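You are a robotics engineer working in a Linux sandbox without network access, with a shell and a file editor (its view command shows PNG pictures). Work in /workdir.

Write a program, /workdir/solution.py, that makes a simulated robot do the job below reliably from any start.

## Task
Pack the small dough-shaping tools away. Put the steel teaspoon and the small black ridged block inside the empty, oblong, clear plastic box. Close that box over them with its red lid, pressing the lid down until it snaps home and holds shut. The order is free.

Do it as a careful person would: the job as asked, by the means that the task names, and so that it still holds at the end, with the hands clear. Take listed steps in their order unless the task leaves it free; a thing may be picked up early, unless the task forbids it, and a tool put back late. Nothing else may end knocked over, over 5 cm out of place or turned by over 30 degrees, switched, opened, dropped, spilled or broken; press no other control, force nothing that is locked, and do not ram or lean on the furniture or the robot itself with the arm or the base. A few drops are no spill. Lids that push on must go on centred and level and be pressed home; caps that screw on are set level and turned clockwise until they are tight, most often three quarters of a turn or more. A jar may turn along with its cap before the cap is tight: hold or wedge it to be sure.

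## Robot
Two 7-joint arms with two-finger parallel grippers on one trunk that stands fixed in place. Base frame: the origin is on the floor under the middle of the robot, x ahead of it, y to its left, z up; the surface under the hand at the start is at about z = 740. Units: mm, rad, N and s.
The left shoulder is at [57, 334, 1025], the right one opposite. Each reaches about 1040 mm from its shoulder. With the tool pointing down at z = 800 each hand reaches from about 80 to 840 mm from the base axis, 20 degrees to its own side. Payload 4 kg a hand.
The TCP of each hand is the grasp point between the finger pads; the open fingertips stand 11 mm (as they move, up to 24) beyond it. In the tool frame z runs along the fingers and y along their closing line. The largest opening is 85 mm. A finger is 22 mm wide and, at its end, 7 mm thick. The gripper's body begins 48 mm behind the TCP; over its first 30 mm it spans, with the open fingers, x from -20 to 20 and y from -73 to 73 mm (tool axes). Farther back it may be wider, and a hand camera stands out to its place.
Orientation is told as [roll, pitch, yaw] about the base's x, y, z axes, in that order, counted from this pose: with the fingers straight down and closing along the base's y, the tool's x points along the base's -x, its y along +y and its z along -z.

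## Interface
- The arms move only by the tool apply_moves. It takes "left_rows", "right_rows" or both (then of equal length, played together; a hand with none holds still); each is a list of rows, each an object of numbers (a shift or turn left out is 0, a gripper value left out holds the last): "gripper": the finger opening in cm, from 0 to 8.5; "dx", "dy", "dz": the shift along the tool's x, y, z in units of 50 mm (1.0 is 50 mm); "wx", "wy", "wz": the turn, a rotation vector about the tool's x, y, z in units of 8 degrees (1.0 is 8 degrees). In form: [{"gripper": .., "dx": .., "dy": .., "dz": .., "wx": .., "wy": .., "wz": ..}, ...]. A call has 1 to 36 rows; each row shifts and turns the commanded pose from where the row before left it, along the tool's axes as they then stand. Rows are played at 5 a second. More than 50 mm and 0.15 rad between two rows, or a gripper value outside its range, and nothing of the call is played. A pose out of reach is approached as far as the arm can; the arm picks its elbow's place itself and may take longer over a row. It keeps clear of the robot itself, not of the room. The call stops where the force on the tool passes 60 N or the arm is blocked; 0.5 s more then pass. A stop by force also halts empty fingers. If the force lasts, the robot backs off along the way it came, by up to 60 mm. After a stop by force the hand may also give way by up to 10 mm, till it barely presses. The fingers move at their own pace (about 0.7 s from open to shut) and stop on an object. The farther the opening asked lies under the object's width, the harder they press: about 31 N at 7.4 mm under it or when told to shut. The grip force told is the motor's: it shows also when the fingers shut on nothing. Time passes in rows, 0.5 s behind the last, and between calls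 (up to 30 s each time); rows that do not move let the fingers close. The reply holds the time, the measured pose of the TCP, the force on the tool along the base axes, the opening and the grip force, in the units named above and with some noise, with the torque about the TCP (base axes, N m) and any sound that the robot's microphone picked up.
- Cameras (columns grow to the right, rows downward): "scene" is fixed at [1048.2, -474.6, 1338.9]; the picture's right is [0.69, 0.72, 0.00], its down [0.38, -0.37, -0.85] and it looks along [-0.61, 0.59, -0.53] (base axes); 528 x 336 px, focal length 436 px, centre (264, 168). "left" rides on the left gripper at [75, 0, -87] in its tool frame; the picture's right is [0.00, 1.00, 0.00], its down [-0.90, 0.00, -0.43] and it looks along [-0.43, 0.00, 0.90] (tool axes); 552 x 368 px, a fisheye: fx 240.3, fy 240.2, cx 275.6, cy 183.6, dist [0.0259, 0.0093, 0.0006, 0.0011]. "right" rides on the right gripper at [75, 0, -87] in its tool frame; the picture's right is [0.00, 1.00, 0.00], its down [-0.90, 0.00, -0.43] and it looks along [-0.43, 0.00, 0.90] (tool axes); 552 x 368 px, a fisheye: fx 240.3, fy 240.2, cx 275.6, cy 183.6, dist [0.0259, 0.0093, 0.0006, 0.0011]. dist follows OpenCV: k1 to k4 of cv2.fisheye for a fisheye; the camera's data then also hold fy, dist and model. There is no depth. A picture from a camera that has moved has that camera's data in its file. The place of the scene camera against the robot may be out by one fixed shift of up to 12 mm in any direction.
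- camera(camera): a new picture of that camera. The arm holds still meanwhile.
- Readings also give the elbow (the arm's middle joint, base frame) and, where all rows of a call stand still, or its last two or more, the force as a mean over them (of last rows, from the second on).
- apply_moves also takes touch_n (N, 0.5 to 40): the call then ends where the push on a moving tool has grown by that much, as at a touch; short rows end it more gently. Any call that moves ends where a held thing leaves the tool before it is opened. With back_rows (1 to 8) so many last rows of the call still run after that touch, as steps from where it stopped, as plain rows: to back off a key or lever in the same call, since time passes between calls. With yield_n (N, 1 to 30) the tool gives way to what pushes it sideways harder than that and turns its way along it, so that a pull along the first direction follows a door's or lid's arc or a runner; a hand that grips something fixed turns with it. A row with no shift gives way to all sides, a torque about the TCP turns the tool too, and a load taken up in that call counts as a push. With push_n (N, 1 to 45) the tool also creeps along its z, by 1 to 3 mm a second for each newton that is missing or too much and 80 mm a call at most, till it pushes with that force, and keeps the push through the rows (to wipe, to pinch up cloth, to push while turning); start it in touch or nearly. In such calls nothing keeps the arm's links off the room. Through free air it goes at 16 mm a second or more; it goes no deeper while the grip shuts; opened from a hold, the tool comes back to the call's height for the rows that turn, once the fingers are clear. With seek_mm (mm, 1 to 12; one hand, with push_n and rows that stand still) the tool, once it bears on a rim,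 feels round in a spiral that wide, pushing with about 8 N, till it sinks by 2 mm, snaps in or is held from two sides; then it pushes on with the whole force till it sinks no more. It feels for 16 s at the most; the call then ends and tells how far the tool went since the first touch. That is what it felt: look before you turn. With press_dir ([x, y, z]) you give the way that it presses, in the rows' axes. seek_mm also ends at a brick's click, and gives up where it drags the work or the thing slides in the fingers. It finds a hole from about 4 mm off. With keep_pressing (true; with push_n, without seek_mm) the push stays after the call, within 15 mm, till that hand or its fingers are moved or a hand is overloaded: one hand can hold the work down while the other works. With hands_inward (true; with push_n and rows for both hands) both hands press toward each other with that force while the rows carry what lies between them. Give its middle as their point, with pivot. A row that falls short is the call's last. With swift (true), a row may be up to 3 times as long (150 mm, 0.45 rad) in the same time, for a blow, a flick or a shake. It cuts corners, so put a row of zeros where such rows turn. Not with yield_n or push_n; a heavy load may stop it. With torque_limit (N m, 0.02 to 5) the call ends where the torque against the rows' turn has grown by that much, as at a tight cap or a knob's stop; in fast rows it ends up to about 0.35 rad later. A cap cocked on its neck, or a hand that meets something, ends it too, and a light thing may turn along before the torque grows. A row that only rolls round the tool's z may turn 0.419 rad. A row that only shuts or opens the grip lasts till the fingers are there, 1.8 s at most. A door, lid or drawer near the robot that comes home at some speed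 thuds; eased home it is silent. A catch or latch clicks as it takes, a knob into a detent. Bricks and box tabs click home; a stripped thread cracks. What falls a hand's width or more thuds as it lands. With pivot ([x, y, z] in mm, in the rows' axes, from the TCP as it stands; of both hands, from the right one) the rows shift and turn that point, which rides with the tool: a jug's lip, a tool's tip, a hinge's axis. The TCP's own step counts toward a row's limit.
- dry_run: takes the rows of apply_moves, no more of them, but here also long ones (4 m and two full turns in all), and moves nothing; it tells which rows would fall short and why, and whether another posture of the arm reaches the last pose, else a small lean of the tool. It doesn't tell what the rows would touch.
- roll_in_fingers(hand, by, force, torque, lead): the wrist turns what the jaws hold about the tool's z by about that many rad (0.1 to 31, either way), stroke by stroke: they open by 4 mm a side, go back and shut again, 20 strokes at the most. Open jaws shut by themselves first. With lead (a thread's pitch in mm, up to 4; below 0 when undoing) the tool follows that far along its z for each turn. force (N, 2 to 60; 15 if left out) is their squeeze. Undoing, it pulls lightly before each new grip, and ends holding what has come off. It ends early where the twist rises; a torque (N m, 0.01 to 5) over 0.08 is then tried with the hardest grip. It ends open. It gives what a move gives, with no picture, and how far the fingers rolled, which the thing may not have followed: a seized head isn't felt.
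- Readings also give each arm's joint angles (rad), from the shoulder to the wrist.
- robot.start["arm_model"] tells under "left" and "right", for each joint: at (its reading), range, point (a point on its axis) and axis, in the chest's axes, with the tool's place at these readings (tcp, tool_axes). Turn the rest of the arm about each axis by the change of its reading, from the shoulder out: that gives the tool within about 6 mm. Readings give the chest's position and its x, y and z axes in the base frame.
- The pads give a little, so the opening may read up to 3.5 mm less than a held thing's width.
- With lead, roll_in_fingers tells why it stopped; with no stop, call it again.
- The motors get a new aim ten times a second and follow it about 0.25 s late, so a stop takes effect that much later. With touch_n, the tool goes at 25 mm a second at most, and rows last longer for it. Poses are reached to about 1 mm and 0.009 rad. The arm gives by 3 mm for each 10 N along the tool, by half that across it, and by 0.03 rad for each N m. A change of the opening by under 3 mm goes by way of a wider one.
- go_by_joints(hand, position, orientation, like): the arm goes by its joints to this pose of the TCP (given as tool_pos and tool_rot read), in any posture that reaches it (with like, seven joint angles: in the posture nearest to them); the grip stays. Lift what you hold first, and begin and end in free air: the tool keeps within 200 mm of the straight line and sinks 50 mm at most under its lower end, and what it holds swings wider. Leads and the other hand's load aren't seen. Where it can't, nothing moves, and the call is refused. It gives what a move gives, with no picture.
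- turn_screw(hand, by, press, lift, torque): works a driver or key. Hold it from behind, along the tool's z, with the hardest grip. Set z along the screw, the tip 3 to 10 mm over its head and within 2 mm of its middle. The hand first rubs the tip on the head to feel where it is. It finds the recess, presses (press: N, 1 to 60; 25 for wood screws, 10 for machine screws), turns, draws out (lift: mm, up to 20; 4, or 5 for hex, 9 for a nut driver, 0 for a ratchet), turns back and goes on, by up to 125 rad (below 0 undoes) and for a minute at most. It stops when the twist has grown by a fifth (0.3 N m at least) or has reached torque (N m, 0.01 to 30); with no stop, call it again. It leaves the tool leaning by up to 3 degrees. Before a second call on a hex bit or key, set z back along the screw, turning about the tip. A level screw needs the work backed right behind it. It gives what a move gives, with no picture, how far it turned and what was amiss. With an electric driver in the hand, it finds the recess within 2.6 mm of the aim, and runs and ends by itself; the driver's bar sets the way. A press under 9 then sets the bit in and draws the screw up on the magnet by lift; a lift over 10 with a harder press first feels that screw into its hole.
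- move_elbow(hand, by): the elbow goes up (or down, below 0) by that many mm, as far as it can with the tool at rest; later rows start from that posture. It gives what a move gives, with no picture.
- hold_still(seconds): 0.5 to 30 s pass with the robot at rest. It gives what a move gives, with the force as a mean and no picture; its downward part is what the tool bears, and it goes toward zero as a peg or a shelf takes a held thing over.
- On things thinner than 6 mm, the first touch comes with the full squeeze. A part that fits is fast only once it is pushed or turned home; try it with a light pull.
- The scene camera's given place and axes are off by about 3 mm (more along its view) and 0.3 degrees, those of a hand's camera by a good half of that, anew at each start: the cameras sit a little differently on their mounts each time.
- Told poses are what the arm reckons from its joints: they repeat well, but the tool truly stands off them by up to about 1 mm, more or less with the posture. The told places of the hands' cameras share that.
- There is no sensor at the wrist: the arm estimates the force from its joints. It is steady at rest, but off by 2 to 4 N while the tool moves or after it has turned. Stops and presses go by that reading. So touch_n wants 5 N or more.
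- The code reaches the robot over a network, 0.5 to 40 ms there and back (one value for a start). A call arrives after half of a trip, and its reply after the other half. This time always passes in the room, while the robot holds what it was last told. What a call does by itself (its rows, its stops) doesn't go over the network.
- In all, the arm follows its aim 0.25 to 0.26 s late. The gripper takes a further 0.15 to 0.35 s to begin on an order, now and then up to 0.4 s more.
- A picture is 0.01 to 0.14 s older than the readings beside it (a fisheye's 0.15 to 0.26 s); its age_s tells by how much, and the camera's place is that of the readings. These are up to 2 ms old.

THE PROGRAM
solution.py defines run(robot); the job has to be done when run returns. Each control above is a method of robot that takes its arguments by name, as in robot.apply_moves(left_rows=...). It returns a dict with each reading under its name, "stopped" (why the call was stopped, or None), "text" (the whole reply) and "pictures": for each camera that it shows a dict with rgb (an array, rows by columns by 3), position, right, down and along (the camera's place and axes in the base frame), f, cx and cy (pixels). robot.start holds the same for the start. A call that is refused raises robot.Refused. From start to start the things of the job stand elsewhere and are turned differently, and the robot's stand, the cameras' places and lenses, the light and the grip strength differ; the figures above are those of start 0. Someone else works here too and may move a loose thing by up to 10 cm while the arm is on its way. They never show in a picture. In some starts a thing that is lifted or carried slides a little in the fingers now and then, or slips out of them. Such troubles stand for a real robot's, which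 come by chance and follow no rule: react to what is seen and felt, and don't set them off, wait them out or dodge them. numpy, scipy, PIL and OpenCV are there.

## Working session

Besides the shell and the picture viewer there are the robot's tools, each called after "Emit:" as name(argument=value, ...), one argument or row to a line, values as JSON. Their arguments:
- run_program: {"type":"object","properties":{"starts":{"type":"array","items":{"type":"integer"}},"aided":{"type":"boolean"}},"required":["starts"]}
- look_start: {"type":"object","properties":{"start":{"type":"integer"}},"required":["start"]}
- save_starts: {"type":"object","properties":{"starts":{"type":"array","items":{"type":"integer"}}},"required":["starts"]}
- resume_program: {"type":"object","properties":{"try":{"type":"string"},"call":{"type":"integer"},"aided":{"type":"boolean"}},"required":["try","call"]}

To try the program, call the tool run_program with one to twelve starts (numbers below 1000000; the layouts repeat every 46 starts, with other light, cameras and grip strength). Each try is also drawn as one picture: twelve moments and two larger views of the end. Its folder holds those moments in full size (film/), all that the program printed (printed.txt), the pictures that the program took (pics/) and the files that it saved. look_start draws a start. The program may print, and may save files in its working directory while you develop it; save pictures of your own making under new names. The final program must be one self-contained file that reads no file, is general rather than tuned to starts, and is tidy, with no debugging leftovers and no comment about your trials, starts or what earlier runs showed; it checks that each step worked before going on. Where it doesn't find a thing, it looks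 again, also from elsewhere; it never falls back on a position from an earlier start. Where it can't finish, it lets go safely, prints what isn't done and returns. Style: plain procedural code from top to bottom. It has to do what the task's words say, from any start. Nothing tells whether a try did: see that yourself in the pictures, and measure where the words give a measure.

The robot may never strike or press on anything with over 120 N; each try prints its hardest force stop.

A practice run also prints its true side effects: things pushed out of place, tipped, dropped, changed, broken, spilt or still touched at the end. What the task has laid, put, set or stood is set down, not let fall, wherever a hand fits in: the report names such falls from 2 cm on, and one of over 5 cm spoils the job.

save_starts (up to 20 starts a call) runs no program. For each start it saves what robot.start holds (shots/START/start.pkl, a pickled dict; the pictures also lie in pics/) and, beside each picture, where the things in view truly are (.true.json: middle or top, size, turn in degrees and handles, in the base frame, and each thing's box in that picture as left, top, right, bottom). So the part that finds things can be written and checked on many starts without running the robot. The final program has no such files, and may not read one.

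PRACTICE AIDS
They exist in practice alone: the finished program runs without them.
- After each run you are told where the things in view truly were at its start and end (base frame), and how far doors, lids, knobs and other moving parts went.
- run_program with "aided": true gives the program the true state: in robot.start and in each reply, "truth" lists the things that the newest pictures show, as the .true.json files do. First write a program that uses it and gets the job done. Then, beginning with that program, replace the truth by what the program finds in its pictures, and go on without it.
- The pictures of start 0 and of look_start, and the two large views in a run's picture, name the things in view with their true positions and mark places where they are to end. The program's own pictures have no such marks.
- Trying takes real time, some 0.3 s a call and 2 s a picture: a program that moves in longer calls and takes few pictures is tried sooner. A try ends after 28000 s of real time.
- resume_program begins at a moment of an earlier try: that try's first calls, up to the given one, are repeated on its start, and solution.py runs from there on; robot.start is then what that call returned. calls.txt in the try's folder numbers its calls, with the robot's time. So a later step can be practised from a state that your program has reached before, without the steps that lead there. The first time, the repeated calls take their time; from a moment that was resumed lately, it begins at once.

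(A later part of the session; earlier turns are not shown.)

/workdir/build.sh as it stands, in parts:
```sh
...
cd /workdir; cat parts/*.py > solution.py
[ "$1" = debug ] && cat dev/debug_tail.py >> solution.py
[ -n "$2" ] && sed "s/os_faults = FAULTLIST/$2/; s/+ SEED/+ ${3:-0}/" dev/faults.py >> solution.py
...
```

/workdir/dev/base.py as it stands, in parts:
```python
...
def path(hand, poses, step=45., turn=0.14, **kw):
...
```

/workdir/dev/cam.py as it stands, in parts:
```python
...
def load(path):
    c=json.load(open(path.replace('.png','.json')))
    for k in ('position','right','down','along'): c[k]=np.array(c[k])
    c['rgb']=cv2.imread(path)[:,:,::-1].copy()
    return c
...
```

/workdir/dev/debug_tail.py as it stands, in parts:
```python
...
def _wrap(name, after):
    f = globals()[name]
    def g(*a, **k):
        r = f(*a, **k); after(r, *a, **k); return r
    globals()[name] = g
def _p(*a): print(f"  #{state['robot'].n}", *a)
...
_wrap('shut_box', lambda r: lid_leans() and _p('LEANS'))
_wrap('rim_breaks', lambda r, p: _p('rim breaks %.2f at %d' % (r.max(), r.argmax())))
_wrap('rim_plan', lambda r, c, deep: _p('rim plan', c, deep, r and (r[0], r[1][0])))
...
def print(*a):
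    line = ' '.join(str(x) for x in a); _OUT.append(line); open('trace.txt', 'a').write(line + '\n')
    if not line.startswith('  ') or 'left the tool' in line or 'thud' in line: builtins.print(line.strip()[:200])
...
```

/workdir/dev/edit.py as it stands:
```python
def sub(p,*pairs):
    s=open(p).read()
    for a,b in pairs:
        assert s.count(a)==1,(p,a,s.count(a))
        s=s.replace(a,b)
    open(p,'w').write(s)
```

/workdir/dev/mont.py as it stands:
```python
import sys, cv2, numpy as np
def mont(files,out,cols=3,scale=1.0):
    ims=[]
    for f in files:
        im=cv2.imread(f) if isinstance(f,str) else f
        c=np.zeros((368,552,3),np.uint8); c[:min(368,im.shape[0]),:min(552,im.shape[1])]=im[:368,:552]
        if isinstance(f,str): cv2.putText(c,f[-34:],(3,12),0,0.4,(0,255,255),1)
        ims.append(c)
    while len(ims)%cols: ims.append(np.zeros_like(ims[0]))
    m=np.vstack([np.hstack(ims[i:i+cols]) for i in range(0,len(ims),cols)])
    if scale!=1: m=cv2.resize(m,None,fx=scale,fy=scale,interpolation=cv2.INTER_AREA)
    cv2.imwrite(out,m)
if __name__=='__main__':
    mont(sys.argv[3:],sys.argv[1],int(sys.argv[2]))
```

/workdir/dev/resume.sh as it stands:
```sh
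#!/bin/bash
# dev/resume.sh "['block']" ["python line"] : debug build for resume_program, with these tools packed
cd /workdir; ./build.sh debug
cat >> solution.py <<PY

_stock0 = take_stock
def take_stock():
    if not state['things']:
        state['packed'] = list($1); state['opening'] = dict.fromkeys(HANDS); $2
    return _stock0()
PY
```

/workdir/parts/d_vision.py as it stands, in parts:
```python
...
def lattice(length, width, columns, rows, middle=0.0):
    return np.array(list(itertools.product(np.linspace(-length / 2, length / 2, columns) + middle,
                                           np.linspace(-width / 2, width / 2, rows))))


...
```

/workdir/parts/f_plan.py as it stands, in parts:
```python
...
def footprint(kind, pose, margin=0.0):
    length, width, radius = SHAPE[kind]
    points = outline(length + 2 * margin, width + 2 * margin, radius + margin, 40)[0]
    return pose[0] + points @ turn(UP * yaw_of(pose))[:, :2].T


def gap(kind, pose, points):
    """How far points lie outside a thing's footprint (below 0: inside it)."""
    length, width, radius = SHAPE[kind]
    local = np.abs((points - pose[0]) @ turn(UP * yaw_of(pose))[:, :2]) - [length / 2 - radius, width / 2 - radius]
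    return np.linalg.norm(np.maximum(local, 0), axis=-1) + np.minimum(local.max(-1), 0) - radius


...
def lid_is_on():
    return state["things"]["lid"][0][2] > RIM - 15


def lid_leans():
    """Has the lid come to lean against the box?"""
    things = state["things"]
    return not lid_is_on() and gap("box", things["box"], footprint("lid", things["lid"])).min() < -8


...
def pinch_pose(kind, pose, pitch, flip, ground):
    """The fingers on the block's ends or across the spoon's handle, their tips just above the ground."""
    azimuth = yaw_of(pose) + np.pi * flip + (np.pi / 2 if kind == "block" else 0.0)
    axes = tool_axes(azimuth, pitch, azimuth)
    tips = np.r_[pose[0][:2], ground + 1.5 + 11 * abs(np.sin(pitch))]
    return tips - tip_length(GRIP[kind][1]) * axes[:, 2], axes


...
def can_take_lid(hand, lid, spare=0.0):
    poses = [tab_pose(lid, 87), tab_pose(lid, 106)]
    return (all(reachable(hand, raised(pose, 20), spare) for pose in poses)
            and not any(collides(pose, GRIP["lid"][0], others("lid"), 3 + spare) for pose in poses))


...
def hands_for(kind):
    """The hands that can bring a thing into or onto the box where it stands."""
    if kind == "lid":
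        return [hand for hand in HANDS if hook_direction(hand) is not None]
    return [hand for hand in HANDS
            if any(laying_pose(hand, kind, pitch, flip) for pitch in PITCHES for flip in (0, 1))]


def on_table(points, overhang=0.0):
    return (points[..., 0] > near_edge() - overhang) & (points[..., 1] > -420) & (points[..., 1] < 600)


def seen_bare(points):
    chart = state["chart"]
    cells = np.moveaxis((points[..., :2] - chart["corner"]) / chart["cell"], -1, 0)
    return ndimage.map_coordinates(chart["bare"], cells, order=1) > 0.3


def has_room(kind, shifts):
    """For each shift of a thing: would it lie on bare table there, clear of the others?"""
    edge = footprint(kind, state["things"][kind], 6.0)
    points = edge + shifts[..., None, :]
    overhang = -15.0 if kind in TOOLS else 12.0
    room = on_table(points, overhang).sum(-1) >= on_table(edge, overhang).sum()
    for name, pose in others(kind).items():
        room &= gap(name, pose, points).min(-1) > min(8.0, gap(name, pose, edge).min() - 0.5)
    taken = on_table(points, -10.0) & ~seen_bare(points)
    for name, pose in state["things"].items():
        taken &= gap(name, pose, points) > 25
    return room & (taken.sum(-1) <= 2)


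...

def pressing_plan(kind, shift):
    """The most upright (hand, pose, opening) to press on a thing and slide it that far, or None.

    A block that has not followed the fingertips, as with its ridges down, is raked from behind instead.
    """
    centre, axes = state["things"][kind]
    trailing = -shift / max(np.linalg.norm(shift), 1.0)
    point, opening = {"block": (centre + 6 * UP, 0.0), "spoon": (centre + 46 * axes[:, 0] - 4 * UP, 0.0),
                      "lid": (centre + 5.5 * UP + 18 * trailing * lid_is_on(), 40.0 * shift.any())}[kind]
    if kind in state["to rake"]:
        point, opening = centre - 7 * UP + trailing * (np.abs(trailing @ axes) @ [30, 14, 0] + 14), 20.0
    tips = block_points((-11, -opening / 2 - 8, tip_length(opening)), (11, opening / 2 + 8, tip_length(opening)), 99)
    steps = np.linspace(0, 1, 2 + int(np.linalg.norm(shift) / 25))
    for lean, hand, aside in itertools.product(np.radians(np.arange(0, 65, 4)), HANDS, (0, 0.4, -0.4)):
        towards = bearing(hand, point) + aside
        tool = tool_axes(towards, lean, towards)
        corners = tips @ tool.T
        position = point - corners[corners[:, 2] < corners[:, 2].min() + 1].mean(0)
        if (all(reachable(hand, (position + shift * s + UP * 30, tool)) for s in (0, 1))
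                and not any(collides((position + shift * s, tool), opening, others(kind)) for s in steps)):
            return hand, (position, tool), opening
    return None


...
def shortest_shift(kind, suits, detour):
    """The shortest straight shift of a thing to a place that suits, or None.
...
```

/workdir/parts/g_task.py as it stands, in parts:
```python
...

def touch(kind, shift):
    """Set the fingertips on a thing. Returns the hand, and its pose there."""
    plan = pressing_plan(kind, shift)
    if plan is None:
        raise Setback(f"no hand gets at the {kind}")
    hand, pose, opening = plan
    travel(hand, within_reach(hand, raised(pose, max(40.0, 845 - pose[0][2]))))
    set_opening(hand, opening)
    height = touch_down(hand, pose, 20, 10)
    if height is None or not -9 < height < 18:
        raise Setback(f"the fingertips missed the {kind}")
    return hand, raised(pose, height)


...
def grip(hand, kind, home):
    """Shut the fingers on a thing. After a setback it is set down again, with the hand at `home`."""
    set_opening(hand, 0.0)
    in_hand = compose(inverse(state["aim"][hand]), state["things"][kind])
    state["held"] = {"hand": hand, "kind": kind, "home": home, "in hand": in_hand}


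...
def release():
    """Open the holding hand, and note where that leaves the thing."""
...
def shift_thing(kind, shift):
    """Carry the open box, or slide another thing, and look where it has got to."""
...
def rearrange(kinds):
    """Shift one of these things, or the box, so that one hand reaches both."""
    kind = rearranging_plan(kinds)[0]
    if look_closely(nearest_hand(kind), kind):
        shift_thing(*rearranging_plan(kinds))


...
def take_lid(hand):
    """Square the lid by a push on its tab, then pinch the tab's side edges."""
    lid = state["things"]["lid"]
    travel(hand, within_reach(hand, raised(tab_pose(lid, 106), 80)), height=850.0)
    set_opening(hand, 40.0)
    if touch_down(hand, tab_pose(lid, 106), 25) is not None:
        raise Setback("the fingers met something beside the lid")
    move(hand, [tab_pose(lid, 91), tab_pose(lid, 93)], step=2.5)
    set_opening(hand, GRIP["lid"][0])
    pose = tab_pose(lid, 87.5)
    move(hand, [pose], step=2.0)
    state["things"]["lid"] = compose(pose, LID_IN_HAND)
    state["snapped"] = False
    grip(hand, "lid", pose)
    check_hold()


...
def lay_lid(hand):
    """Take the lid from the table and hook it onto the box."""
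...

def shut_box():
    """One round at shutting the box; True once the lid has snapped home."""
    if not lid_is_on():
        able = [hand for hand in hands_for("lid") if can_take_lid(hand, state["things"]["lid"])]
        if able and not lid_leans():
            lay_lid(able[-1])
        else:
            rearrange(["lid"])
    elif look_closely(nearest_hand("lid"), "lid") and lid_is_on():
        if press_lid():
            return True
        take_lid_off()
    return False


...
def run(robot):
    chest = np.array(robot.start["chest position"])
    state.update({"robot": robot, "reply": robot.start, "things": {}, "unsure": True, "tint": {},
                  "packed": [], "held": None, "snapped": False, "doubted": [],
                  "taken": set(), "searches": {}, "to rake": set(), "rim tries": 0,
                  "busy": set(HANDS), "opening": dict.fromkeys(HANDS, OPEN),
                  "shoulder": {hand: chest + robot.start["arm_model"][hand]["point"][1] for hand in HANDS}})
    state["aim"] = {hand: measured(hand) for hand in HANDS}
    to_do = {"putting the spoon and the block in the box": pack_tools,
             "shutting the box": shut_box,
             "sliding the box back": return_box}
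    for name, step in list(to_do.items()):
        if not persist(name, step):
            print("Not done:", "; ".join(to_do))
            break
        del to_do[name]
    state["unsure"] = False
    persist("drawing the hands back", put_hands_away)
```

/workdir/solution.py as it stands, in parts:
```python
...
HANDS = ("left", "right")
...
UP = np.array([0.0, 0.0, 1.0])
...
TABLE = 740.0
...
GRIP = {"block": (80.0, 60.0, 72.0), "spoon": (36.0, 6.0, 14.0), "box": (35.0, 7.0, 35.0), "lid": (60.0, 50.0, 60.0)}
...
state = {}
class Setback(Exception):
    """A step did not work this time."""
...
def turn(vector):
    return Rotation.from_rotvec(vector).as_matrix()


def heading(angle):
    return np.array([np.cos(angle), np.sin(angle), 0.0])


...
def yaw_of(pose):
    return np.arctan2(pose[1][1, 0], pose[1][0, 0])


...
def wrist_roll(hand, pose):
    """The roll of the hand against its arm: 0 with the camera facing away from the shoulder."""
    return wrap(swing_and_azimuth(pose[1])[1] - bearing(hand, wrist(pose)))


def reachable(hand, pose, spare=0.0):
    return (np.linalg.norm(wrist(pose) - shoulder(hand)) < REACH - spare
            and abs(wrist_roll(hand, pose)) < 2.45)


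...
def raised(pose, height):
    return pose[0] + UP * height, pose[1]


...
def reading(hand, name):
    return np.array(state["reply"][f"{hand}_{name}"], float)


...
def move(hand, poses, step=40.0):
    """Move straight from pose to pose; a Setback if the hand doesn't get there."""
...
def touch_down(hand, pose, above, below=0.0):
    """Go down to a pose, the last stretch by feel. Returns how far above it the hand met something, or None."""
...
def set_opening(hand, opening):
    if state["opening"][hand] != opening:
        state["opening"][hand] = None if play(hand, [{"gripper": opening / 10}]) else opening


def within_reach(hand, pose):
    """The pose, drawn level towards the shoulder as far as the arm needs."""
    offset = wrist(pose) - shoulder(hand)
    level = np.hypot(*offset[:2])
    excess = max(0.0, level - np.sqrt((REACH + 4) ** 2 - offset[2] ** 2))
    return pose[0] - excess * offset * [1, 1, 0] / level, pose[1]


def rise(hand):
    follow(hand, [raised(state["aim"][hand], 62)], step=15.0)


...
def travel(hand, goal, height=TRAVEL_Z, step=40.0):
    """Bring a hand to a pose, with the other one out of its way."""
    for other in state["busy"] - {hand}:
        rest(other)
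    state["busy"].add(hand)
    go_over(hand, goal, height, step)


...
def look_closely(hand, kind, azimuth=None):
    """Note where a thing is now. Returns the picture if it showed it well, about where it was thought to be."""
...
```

```bash
cd /workdir && python dev/mont.py /tmp/m.png 2 runs/071_start175/pics/117_left.png runs/071_start175/pics/120_right.png runs/071_start175/pics/123_right.png runs/071_start175/pics/125_right.png; cat runs/071_start175/printed.txt | head -30; ls runs/071_start175
```

```text
While putting the spoon and the block in the box: the block is not in the grip, which reads 60.0 mm
While shutting the box: the right hand stopped short: stopped in row 13 (right hand): the held thing left the tool; the commanded pose is now the measured one
While shutting the box: the fingertips missed the lid
While shutting the box: the fingertips missed the lid
While shutting the box: the fingertips missed the lid
While shutting the box: the fingertips missed the lid
While shutting the box: the fingertips missed the lid
While shutting the box: the fingertips missed the lid
While shutting the box: the fingertips missed the lid
While shutting the box: the fingertips missed the lid
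While shutting the box: the fingertips missed the lid
Not done: shutting the box; sliding the box back
calls.txt
film
film.png
pics
printed.txt
solution.py
```

View /tmp/m.png

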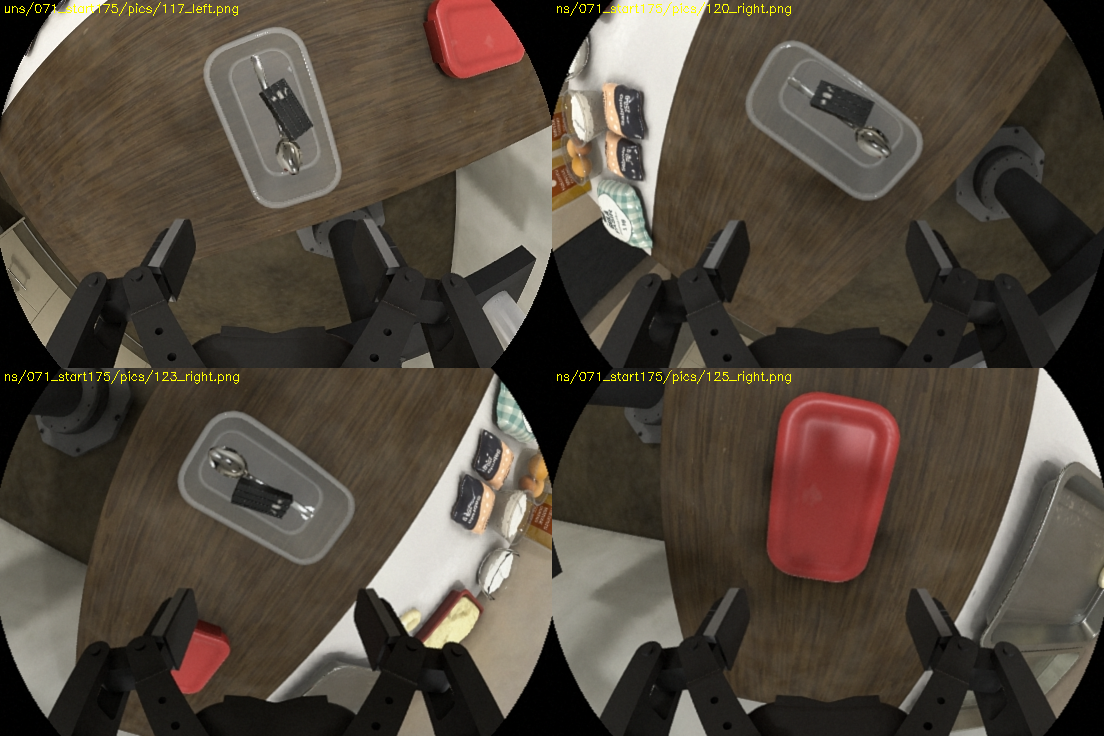

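```bash
cd /workdir && python dev/mont.py /tmp/m.png 2 runs/071_start175/pics/138_right.png runs/071_start175/pics/144_right.png runs/071_start175/pics/147_right.png runs/071_start175/pics/156_right.png; grep -n camera runs/071_start175/calls.txt | sed -n 15,32p
```

```text
57:57 123.7 s camera
59:59 128.3 s camera
67:67 139.8 s camera
75:75 151.0 s camera
77:77 154.2 s camera
85:85 166.2 s camera
93:93 178.6 s camera
96:96 185.5 s camera
98:98 192.1 s camera
100:100 195.6 s camera
102:102 202.0 s camera
111:111 214.7 s camera
117:117 223.9 s camera
119:119 226.3 s camera
121:121 228.6 s camera
124:124 234.6 s camera
127:127 242.1 s camera
135:135 253.7 s camera
```

View /tmp/m.png

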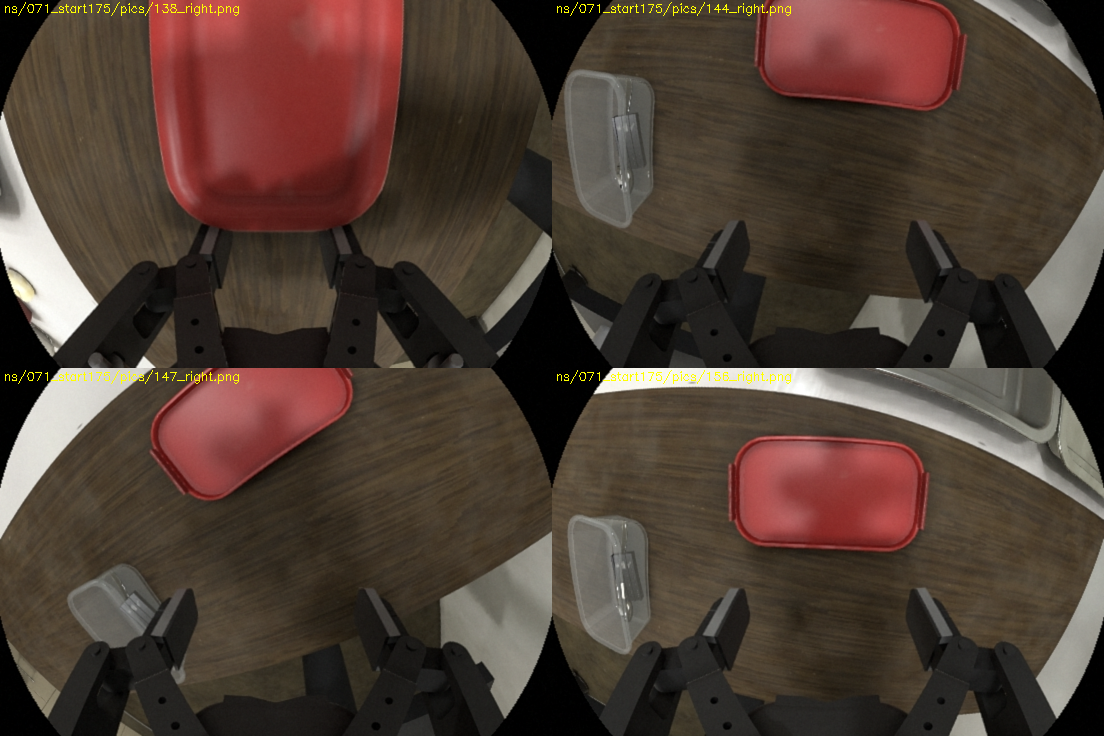

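```bash
cd /workdir && python - <<'E'
import cv2,numpy as np
a=cv2.imread('runs/071_start175/pics/156_right.png')[40:210,150:400]
b=cv2.imread('runs/071_start175/pics/147_right.png')[0:170,130:380]
cv2.imwrite('/tmp/m.png',np.vstack([cv2.resize(x,None,fx=4,fy=4,interpolation=cv2.INTER_CUBIC) for x in (a,b)]))
E
python - <<'E'
import json,glob
f=sorted(glob.glob('/workdir/shots/*/pics/*scene.true.json'))[0]
for t in json.load(open(f)) if isinstance(json.load(open(f)),list) else json.load(open(f)).values():
    if 'lid' in str(t)[:60]: print(t)
E
```

```text
(no output)
```

View /tmp/m.png

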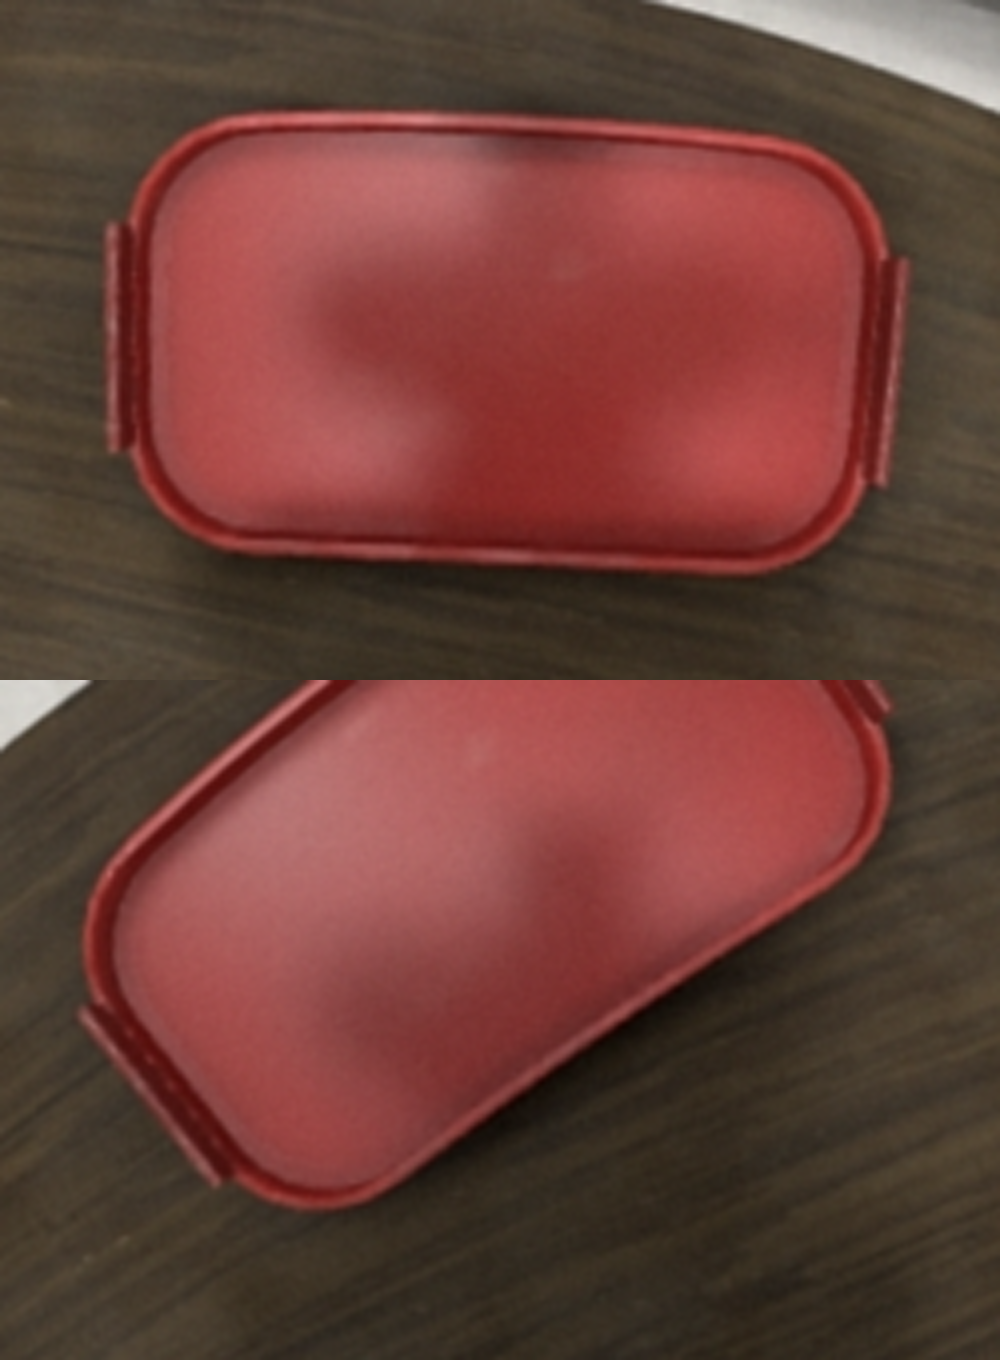

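```bash
cd /workdir && grep -n "def lattice" -A6 parts/d_vision.py && cat > /tmp/e.py <<'E'
import sys; sys.path.insert(0,'dev')
from edit import sub
sub('parts/f_plan.py',
('''def has_room(kind, shifts):''','''def cluttered(points):
    """Which points lie on something other than the bare table and the things of the job."""
    taken = on_table(points, -10.0) & ~seen_bare(points)
    for name, pose in state["things"].items():
        taken &= gap(name, pose, points) > 25
    return taken


def has_room(kind, shifts):'''),
('''    taken = on_table(points, -10.0) & ~seen_bare(points)
    for name, pose in state["things"].items():
        taken &= gap(name, pose, points) > 25
    return room & (taken.sum(-1) <= 2)
''','''    return room & (cluttered(points).sum(-1) <= 2)
'''),
('''def pressing_plan(kind, shift):''','''def can_lean(hand, pose):
    """Can a hand lean far over in this pose, with neither the box nor anything else under it?"""
    points = pose[0] + lattice(360, 130, 13, 4, -150) @ pose[1][:, [2, 1]].T
    return (reachable(hand, raised(pose, 30)) and gap("box", state["things"]["box"], points).min() > 15
            and cluttered(points).sum() <= 1)


def turning_plan(lid):
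    """The handiest (hand, pose) to pinch an end of the upturned lid, leaning far over along it; or None."""
    ends = [(lid[0] + x * heading(yaw_of(lid)), turn(UP * (yaw_of(lid) + np.pi / 2))) for x in (84, -84)]
    poses = [pinch_pose("box", end, 1.05, flip, TABLE + 5) for end in ends for flip in (0, 1)]
    plans = [plan for plan in itertools.product(HANDS, poses) if can_lean(*plan)]
    return min(plans, key=lambda plan: abs(wrist_roll(*plan)), default=None)


def landing_poses(hand, pinch):
    """Poses that stand the lid so pinched on its edge, leaning on a finger, and let it down top up; or None."""
    lid, box = state["things"]["lid"], state["things"]["box"]
    aside = (lid[0] - pinch[0]) @ pinch[1][:, 1]
    offsets = sorted(lattice(600, 600, 21, 21), key=np.linalg.norm)
    for offset, yaw in itertools.product(offsets, np.pi + np.array([0.7, -0.7, 0.35, -0.35])):
        middle, axes = lid[0] + [*offset, 0], turn(UP * yaw)
        poses = [pinch_pose("box", (middle + axes @ [back, aside, 0], axes), -lean, 0, TABLE + height)
                 for back, lean, height in ((-25, 1.05, 31), (50, 0.8, 6), (80, 0.8, 6))]
        edge = footprint("lid", (middle, turn(UP * (yaw + np.pi / 2))), 40.0)
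        if (on_table(edge).all() and not cluttered(edge).any() and gap("box", box, edge).min() > 30
                and all(can_lean(hand, pose) for pose in poses)):
            return poses
    return None


def pressing_plan(kind, shift):'''),
('''    if kind in state["to rake"]:
        point, opening''','''    if kind == "lid" and state["lid lies"] == "upturned":
        point = centre - 8 * UP
    if kind in state["to rake"]:
        point, opening'''))
sub('parts/g_task.py',
('''def touch(kind, shift):
    """Set the fingertips on a thing. Returns the hand, and its pose there."""
    plan = pressing_plan(kind, shift)
    if plan is None:
        raise Setback(f"no hand gets at the {kind}")
    hand, pose, opening = plan
    travel(hand, within_reach(hand, raised(pose, max(40.0, 845 - pose[0][2]))))
    set_opening(hand, opening)
    height''','''def poise(kind, shift):
    """Bring the fingertips over a thing, to press on it. Returns the hand, and the pose in which they should touch."""
    plan = pressing_plan(kind, shift)
    if plan is None:
        raise Setback(f"no hand gets at the {kind}")
    hand, pose, opening = plan
    travel(hand, within_reach(hand, raised(pose, max(40.0, 845 - pose[0][2]))))
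    set_opening(hand, opening)
    return hand, pose


def touch(kind, shift):
    """Set the fingertips on a thing. Returns the hand, and its pose there."""
    hand, pose = poise(kind, shift)
    height'''),
('''    state["snapped"] = False
    grip(hand, "lid", pose)''','''    state["snapped"], state["lid lies"] = False, "unknown"
    grip(hand, "lid", pose)'''),
('''def shut_box():
    """One round at shutting the box; True once the lid has snapped home."""
    if not lid_is_on():
        able = [hand for hand in hands_for("lid") if can_take_lid(hand, state["things"]["lid"])]
        if able and not lid_leans():
            lay_lid(able[-1])
        else:
            rearrange(["lid"])
''','''def feel_lid():
    """Find out which way up a lid lies that may have fallen: the fingertips sink into an upturned one."""
    hand, pose = poise("lid", np.zeros(3))
    height = touch_down(hand, pose, 20, 9)
    rise(hand)
    if look_closely(hand, "lid"):
        state["lid lies"] = "upturned" if height is None or height < -8 else "top up"


def turn_lid_over():
    """Pinch an end of the upturned lid, swing it past upright, stand it on its edge and let it down."""
    plan = turning_plan(state["things"]["lid"])
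    if plan is None:
        shift = shortest_shift("lid", lambda lid: turning_plan((lid[0] + [20, 0, 0], lid[1])) and turning_plan(lid), True)
        if shift is None:
            raise Setback("no hand can turn the lid over")
        shift_thing("lid", shift)
        return
    hand, pose = plan
    landing = landing_poses(hand, pose)
    if landing is None:
        raise Setback("there is no room to turn the lid over")
    travel(hand, within_reach(hand, raised(pose, 80)))
    set_opening(hand, GRIP["box"][0])
    if (touch_down(hand, pose, 30) or 0) > 5:
        raise Setback("the fingers landed on the lid")
    state["lid lies"] = "unknown"
    grip(hand, "lid", pose)
    rise(hand)
    if reading(hand, "grip_width") < 0.5:
        raise Setback("the lid is not in the grip")
    travel(hand, within_reach(hand, raised(landing[0], 80)), height=890.0, step=25.0)
    move(hand, landing[:1], step=10.0)
    release()
    move(hand, landing[1:], step=6.0)
    rise(hand)
    look_closely(hand, "lid")


def shut_box():
    """One round at shutting the box; True once the lid has snapped home."""
    if not lid_is_on():
        able = [hand for hand in hands_for("lid") if can_take_lid(hand, state["things"]["lid"])]
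        if lid_leans():
            rearrange(["lid"])
        elif state["lid lies"] == "unknown" and pressing_plan("lid", np.zeros(3)):
            feel_lid()
        elif state["lid lies"] == "upturned":
            turn_lid_over()
        elif able:
            lay_lid(able[-1])
        else:
            rearrange(["lid"])
'''),
('''"snapped": False, "doubted": [],''','''"snapped": False, "lid lies": "top up", "doubted": [],'''))
sub('dev/debug_tail.py',("_wrap('rim_breaks'","_wrap('feel_lid', lambda r: _p('LID LIES', state['lid lies']))\n_wrap('landing_poses', lambda r, h, p: _p('turning', h, p[0], 'roll %.2f' % wrist_roll(h, p), 'landing', r and (r[0][0], 'roll %.2f' % wrist_roll(h, r[0]))))\n_wrap('rim_breaks'"))
E
python /tmp/e.py && dev/resume.sh "['block','spoon']" "state['box home']=np.array([915.,-37,801]); state['lid lies']='unknown'"
```

```text
118:def lattice(length, width, columns, rows, middle=0.0):
119-    return np.array(list(itertools.product(np.linspace(-length / 2, length / 2, columns) + middle,
120-                                           np.linspace(-width / 2, width / 2, rows))))
121-
122-
123-def under(view, layer, places, points):
124-    """A layer's values under a shape's points, for each place (x, y, yaw) of that shape."""
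1583 solution.py
```

Emit:
resume_program(
  try="runs/071_start175",
  call=116,
  aided=true,
)

```text
start 175: the program ran to its end; ended at 659 s after 221 calls; force stops 0; side effects: none; picture: runs/072_start175/film.png
truly, at the start (base frame, mm): teaspoon middle [758.0, 296.0, 747.0], turned -141.0 degrees; food box top [915.0, -37.0, 744.0], turned -3.0 degrees; small ridged block middle [648.0, 244.0, 746.0], turned -173.0 degrees; food box middle [915.0, -37.0, 770.0], turned -3.0 degrees; lid middle [730.0, -220.0, 753.0], turned -90.0 degrees
truly, at the end (base frame, mm): teaspoon middle [705.0, 68.0, 751.0], turned 177.0 degrees; food box top [706.0, 67.0, 744.0], turned -3.0 degrees; small ridged block middle [708.0, 54.0, 756.0], turned -169.0 degrees; food box middle [706.0, 67.0, 770.0], turned -3.0 degrees; lid middle [805.0, -229.0, 753.0], turned 64.0 degrees
#78 t=361.9 right stop=row 7 (right hand): the held thing left the tool [] F=[0.3, 2.5, -0.5] w=0.0
While shutting the box: the right hand stopped short: stopped in row 7 (right hand): the held thing left the tool; the commanded pose is now the measured one
#113 t=425.5 right stop=row 3 (right hand): the held thing left the tool [] F=[-1.8, 1.6, -5.5] w=0.0
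While shutting the box: the right hand stopped short: stopped in row 3 (right hand): the held thing left the tool; the commanded pose is now the measured one
While shutting the box: the fingers landed on the lid
While shutting the box: the fingers landed on the lid
While shutting the box: the fingers landed on the lid
While shutting the box: the fingers landed on the lid
While shutting the box: the fingers landed on the lid
While shutting the box: the fingers landed on the lid
While shutting the box: the fingers landed on the lid
While shutting the box: the fingers landed on the lid
Not done: shutting the box; sliding the box back
END clock 659.0 calls 221 cpu 29
```

```bash
cd /workdir && cut -c1-220 runs/072_start175/trace.txt | head -90; ls runs/072_start175/pics | grep png | tr '\n' ' '
```

```text
  #16 survey lid at [ 841.7 -165.   753. ] yaw 100 err [-0.3 -1. ] 179.5 truez 748.0 tilt 180
  #16 survey box at [704.6  66.1 801. ] yaw -3 err [-1.4 -0.9] 0.4 truez 770.0 tilt 0
  #16 edge 552.0
  #21 touch_down None z 776.6 w 0.0
  #25 spot lid at [ 842.1 -163.4  753. ] yaw 100 err [0.1 0.6] 179.6 truez 748.0 tilt 180
  #25 LID LIES upturned
  #25 turning right [ 835.2 -249.8  768.2] roll 0.09 landing (array([ 844.5, -145.8,  794.2]), 'roll 2.31')
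  #29 touch_down None z 768.8 w 34.8
  #30 grip right lid 3.2
  #34 released [array([ 845.5, -145.6,  794.6])]
  #39 spot lid at [ 821.7 -231.8  753. ] yaw 64 err [-1.3  0.2] 0.3 truez 753.0 tilt 3
      #43 t=306.2 right stop=row 8 (right hand): TOUCH [] F=[0.7, 0.2, 1.7] w=0.0
  #43 touch_down -0.4937582414942199 z 784.0 w 0.0
  #47 spot lid at [ 822.5 -231.3  753. ] yaw 64 err [-1.5 -0.3] 0.3 truez 753.0 tilt 3
  #47 LID LIES top up
  #47 rearrange ['lid'] ('lid', array([-30.,   0.,   0.]))
  #49 spot lid at [ 822.5 -231.5  753. ] yaw 64 err [-1.5 -0.5] 0.3 truez 753.0 tilt 3
  #49 rearrange ['lid'] ('lid', array([-30.,   0.,   0.]))
      #53 t=319.1 right stop=row 7 (right hand): TOUCH [] F=[0.2, 2.2, 1.7] w=40.5
  #53 touch_down 0.8660361362815365 z 783.8 w 40.5
  #53 touch lid right lean 12
  #59 spot lid at [ 792.7 -231.9  753. ] yaw 64 err [-1.3  0.1] -0.1 truez 753.0 tilt 3
  #59 shifted lid [-30.   0.   0.]
  #61 spot box at [705.7  65.2 801. ] yaw -3 err [-0.3 -1.8] 0.2 truez 770.0 tilt 0
  #63 spot box at [704.4  68.6 801. ] yaw -3 err [-1.6  1.6] 0.5 truez 770.0 tilt 0
  #63 MEASURE right box at [705.1  66.9 801. ] yaw -3 err [-0.9 -0.1] 0.3 truez 770.0 tilt 0
  #65 spot lid at [ 794.8 -229.8  753. ] yaw 64 err [0.8 2.2] -0.1 truez 753.0 tilt 3
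  #67 spot lid at [ 794.  -234.3  753. ] yaw 64 err [-0.  -2.3] -0.2 truez 753.0 tilt 3
  #67 MEASURE right lid at [ 794.4 -232.   753. ] yaw 64 err [ 0.4 -0. ] -0.2 truez 753.0 tilt 3
  #71 touch_down None z 768.3 w 39.5
  #75 grip right lid 50.0
  #76 in hand [90.6 -0.2  8.1] [0.7 0.2 0. ] F [-0.7  0.2 -0.6] dz -0.2 lid z 754.6 lid at [ 795.9 -229.2  754.6] yaw 64 err [-1.1 -2.2] -0.2 truez 753.0 tilt 3
      #78 t=361.9 right stop=row 7 (right hand): the held thing left the tool [] F=[0.3, 2.5, -0.5] w=0.0
While shutting the box: the right hand stopped short: stopped in row 7 (right hand): the held thing left the tool; the commanded pose is now the measured one
  #79 released [array([ 734.9, -261.3,  868.1])]
  #82 spot lid at [ 796.3 -227.9  753. ] yaw 64 err [-1.7  0.1] 0.2 truez 753.0 tilt 3
  #85 spot box at [705.9  69.3 801. ] yaw -3 err [-0.1  2.3] 0.3 truez 770.0 tilt 0
      #90 t=384.0 right stop=row 8 (right hand): TOUCH [] F=[-0.4, -0.7, 3.1] w=0.0
  #90 touch_down -0.031389683131010315 z 784.0 w 0.0
  #94 spot lid at [ 797.  -227.5  753. ] yaw 64 err [-2.  -0.5] 0.2 truez 753.0 tilt 3
  #94 LID LIES top up
  #96 spot box at [706.5  66.2 801. ] yaw -3 err [ 0.5 -0.8] 0.3 truez 770.0 tilt 0
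  #98 spot box at [704.6  68.4 801. ] yaw -3 err [-1.4  1.4] 0.5 truez 770.0 tilt 0
  #98 MEASURE right box at [705.6  67.3 801. ] yaw -3 err [-0.4  0.3] 0.4 truez 770.0 tilt 0
  #100 spot lid at [ 799.5 -224.6  753. ] yaw 64 err [0.5 2.4] 0.2 truez 753.0 tilt 3
  #102 spot lid at [ 798.3 -229.6  753. ] yaw 64 err [-0.7 -2.6] 0.1 truez 753.0 tilt 3
  #102 MEASURE right lid at [ 798.9 -227.1  753. ] yaw 64 err [-0.1 -0.1] 0.1 truez 753.0 tilt 3
  #106 touch_down None z 767.9 w 40.5
  #110 grip right lid 50.0
  #111 in hand [90.8  0.3  7.4] [1.1 0.4 0.4] F [-0.7  0.8 -2. ] dz -0.7 lid z 754.5 lid at [ 800.7 -224.1  754.5] yaw 64 err [-0.3 -1.1] -0.5 truez 753.0 tilt 3
      #113 t=425.5 right stop=row 3 (right hand): the held thing left the tool [] F=[-1.8, 1.6, -5.5] w=0.0
While shutting the box: the right hand stopped short: stopped in row 3 (right hand): the held thing left the tool; the commanded pose is now the measured one
  #114 released [array([ 754.6, -305.8,  794.1])]
  #118 spot lid at [ 802.4 -223.1  753. ] yaw 65 err [-1.6 -0.1] -0.2 truez 753.0 tilt 3
  #121 spot box at [705.2  67.8 801. ] yaw -3 err [-0.8  0.8] 0.2 truez 770.0 tilt 0
  #126 touch_down None z 790.3 w 0.0
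  #130 spot lid at [ 802.3 -223.4  753. ] yaw 65 err [-1.7 -0.4] -0.2 truez 753.0 tilt 3
  #130 LID LIES upturned
  #130 turning left [ 747.3 -290.3  768.2] roll 0.41 landing (array([ 747. , -143.2,  794.2]), 'roll -1.88')
      #135 t=468.8 left stop=row 8 (left hand): TOUCH [] F=[-0.1, -0.6, 1.6] w=35.1
  #135 touch_down 14.785165901921118 z 783.0 w 35.1
While shutting the box: the fingers landed on the lid
  #139 spot lid at [ 802.2 -223.8  753. ] yaw 65 err [-1.8  0.2] -0.3 truez 753.0 tilt 3
  #143 spot box at [705.7  68.4 801. ] yaw -3 err [-0.3  1.4] 0.2 truez 770.0 tilt 0
  #143 turning left [ 747.2 -290.7  768.2] roll 0.41 landing (array([ 747. , -143.6,  794.2]), 'roll -1.88')
      #147 t=493.7 left stop=row 7 (left hand): TOUCH [] F=[0.6, 1.0, 0.3] w=35.5
  #147 touch_down 14.385165901921141 z 782.6 w 35.5
While shutting the box: the fingers landed on the lid
  #151 spot lid at [ 802.8 -225.1  753. ] yaw 65 err [-2.2 -0.1] -0.5 truez 753.0 tilt 3
  #155 spot box at [705.7  68.8 801. ] yaw -3 err [-0.3  1.8] 0.2 truez 770.0 tilt 0
  #155 turning left [ 747.5 -291.8  768.2] roll 0.40 landing (array([ 747.5, -144.9,  794.2]), 'roll -1.88')
      #159 t=519.5 left stop=row 7 (left hand): TOUCH [] F=[0.1, 0.4, 0.9] w=34.8
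  #159 touch_down 14.385165901921141 z 782.6 w 34.8
While shutting the box: the fingers landed on the lid
  #163 spot lid at [ 803.1 -225.3  753. ] yaw 65 err [-1.9  0.7] -0.5 truez 753.0 tilt 3
  #167 spot box at [705.7  68.6 801. ] yaw -3 err [-0.3  1.6] 0.2 truez 770.0 tilt 0
  #167 turning left [ 747.8 -292.   768.2] roll 0.40 landing (array([ 777.8, -115.1,  794.2]), 'roll -1.94')
      #171 t=547.8 left stop=row 7 (left hand): TOUCH [] F=[-0.6, 0.2, 1.1] w=35.1
  #171 touch_down 14.585165901921073 z 782.8 w 35.1
While shutting the box: the fingers landed on the lid
  #175 spot lid at [ 802.5 -225.9  753. ] yaw 64 err [-2.5  0.1] 0.4 truez 753.0 tilt 3
  #179 spot box at [705.6  68.6 801. ] yaw -3 err [-0.4  1.6] 0.2 truez 770.0 tilt 0
  #179 turning left [ 747.  -292.4  768.2] roll 0.40 landing (array([ 777.2, -115.7,  794.2]), 'roll -1.93')
      #183 t=573.3 left stop=row 7 (left hand): TOUCH [] F=[0.3, -1.5, 0.6] w=35.1
  #183 touch_down 14.585165901921073 z 782.8 w 35.1
While shutting the box: the fingers landed on the lid
  #187 spot lid at [ 804.  -226.1  753. ] yaw 64 err [-1.   0.9] 0.3 truez 753.0 tilt 3
  #191 spot box at [705.8  68.6 801. ] yaw -3 err [-0.2  1.6] 0.3 truez 770.0 tilt 0
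  #191 turning left [ 748.5 -292.6  768.2] roll 0.40 landing (array([ 778.8, -115.9,  794.2]), 'roll -1.94')
      #195 t=598.3 left stop=row 8 (left hand): TOUCH [] F=[0.0, -2.4, 0.4] w=35.1
149_right.png 151_right.png 153_right.png 158_left.png 160_left.png 162_left.png 172_right.png 188_right.png 197_right.png 199_right.png 210_right.png 212_right.png 215_right.png 217_right.png 219_right.png 229_right.png 235_right.png 238_left.png 248_right.png 250_right.png 253_right.png 255_right.png 257_right.png 267_right.png 274_right.png 277_left.png 287_right.png 297_right.png 301_left.png 310_right.png 314_left.png 323_right.png 327_left.png 336_right.png 340_left.png 349_right.png 353_left.png 361_right.png 366_left.png 374_right.png 378_left.png 
```

View /workdir/runs/072_start175/film.png

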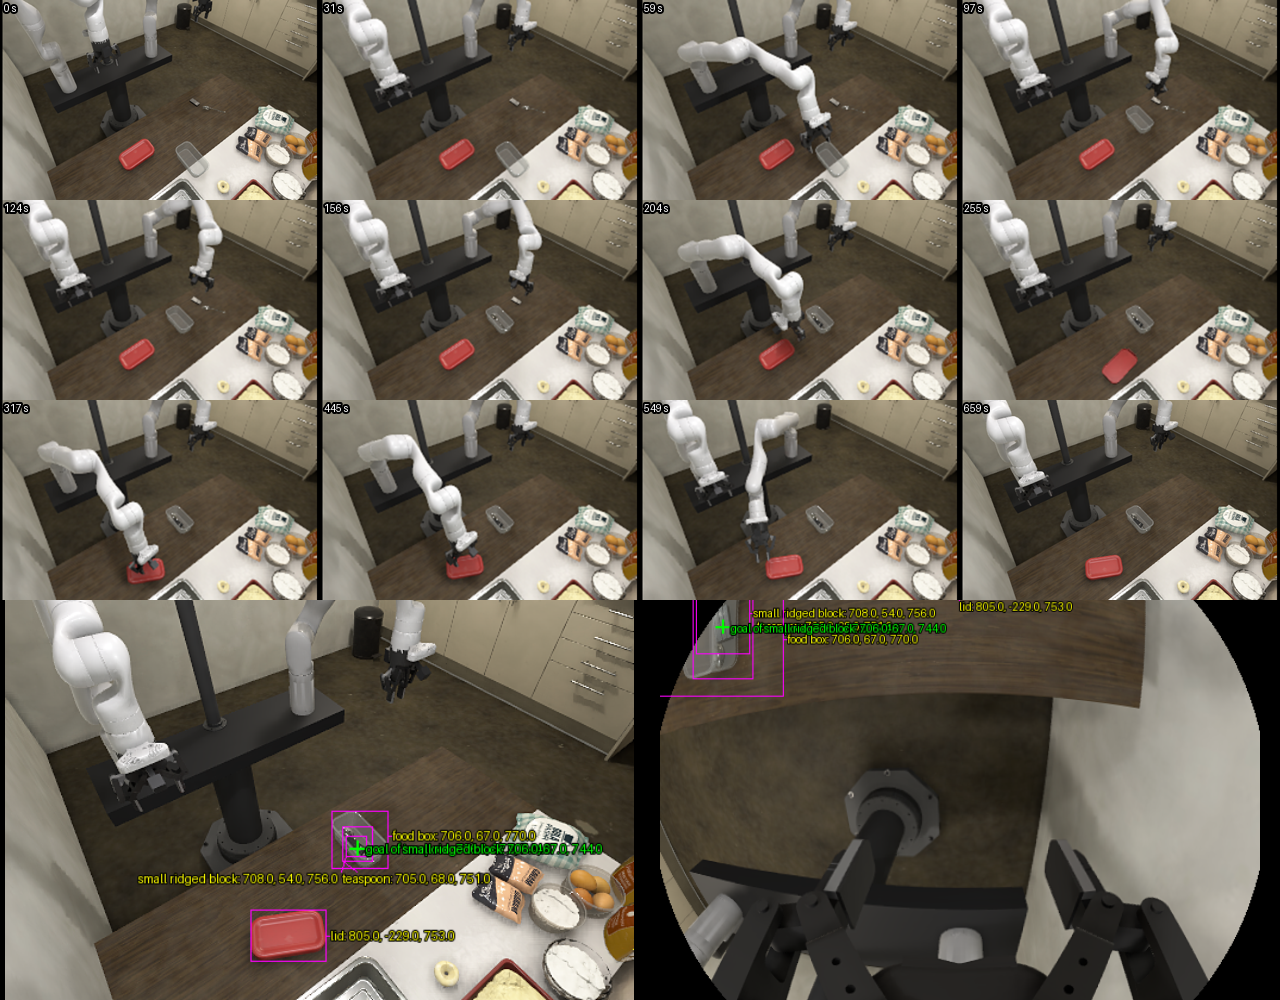

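```bash
cd /workdir && python - <<'E'
import json,numpy as np
np.set_printoptions(precision=2,suppress=True)
for e in json.load(open('runs/072_start175/log.json')):
    if 45<e['n']<160: print(e['n'],e['hand'],np.array(e['pos']),np.array(e['rot']),e['width'],np.array(e['things']['lid'][0]))
E
sed -n 220,250p runs/072_start175/calls.txt; head -3 runs/072_start175/calls.txt
```

```text
47 right [ 776.1 -238.2  867.4] [ 0.    0.11 -3.01] 85.1 [ 821.69 -231.82  753.  ]
49 right [ 776.8 -237.4  867.1] [ 0.    0.11 -3.01] 85.1 [ 822.54 -231.3   753.  ]
59 right [ 752.6 -237.3  869.7] [ 0.01  0.05 -3.  ] 85.1 [ 792.52 -231.55  753.  ]
61 right [706.1  27.5 917.3] [ 0.15 -0.01 -1.01] 85.1 [ 792.7  -231.95  753.  ]
63 right [665.5  80.7 916. ] [-0.21  0.    2.13] 85.1 [ 792.7  -231.95  753.  ]
65 right [ 775.5 -200.3  870.8] [-0.11  0.    1.72] 85.1 [ 792.7  -231.95  753.  ]
67 right [ 787.  -264.6  871. ] [ 0.1  -0.   -1.43] 85.1 [ 794.79 -229.8   753.  ]
76 right [ 756.3 -310.   767.6] [ 0.   -0.05 -2.03] 50.0 [ 797.21 -226.26  753.35]
82 right [ 757.3 -199.5  869.8] [ 0.01  0.05 -2.94] 84.7 [ 796.11 -188.23  753.  ]
85 left [673.7  79.8 919.4] [0.   0.   2.75] 85.1 [ 796.27 -227.92  753.  ]
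94 right [ 755.7 -233.   869.3] [ 0.01  0.05 -3.  ] 85.1 [ 796.27 -227.92  753.  ]
96 right [703.2  28.9 915.8] [ 0.21 -0.01 -1.02] 85.1 [ 796.99 -227.53  753.  ]
98 right [668.2  83.2 915.2] [-0.21  0.01  2.13] 85.1 [ 796.99 -227.53  753.  ]
100 right [ 780.  -194.4  871.7] [-0.11  0.01  1.71] 85.1 [ 796.99 -227.53  753.  ]
102 right [ 791.5 -259.6  870.7] [ 0.11  0.   -1.43] 85.1 [ 799.47 -224.6   753.  ]
111 right [ 760.6 -304.9  767.1] [ 0.01 -0.06 -2.03] 50.0 [ 801.67 -221.33  753.35]
118 right [ 758.7 -227.6  883.7] [ 0.    0.08 -2.99] 85.1 [ 795.39 -222.13  753.  ]
121 left [673.2  78.2 920.4] [ 0.   -0.01  2.75] 85.1 [ 802.39 -223.15  753.  ]
130 right [ 765.2 -228.5  883.9] [ 0.    0.07 -2.99] 85.1 [ 802.39 -223.15  753.  ]
139 right [ 764.5 -228.6  883.7] [ 0.01  0.07 -2.99] 85.1 [ 802.27 -223.36  753.  ]
143 left [673.9  80.8 920.9] [ 0.   -0.    2.75] 85.1 [ 802.22 -223.82  753.  ]
151 right [ 765.1 -230.2  882.6] [ 0.    0.07 -2.99] 85.1 [ 802.22 -223.82  753.  ]
155 left [674.7  83.  920.3] [ 0.01 -0.01  2.76] 84.7 [ 802.79 -225.11  753.  ]
220 414.2 s apply_moves
221 415.3 s apply_moves
222 417.2 s apply_moves
223 419.2 s apply_moves
224 420.3 s apply_moves
225 421.4 s apply_moves
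226 423.0 s apply_moves
227 423.0 s camera
228 424.6 s apply_moves
229 425.5 s apply_moves
230 427.8 s apply_moves
231 429.3 s apply_moves
232 432.0 s apply_moves
233 433.1 s apply_moves
234 433.1 s camera
235 436.1 s apply_moves
236 439.0 s apply_moves
237 439.0 s camera
238 442.4 s apply_moves
239 445.3 s apply_moves
240 446.9 s apply_moves
241 448.1 s apply_moves
242 450.2 s apply_moves
243 451.7 s apply_moves
244 453.2 s apply_moves
245 454.9 s apply_moves
246 454.9 s camera
247 457.9 s apply_moves
248 463.4 s apply_moves
249 465.6 s apply_moves
250 466.7 s apply_moves
1 6.0 s apply_moves
2 11.9 s apply_moves
3 11.9 s camera
```

```bash
cd /workdir && cat > solution.py <<'E'
def run(robot):
    r = robot.start
    print(r['text'][:900])
    for i in range(3):
        r = robot.apply_moves(right_rows=[{}])
        print(r['clock'], r['right_tool_pos'], r['right_tool_rot'], r['right_contact_force'], r['right_grip_width'], r['stopped'])
E
```

```text
(no output)
```

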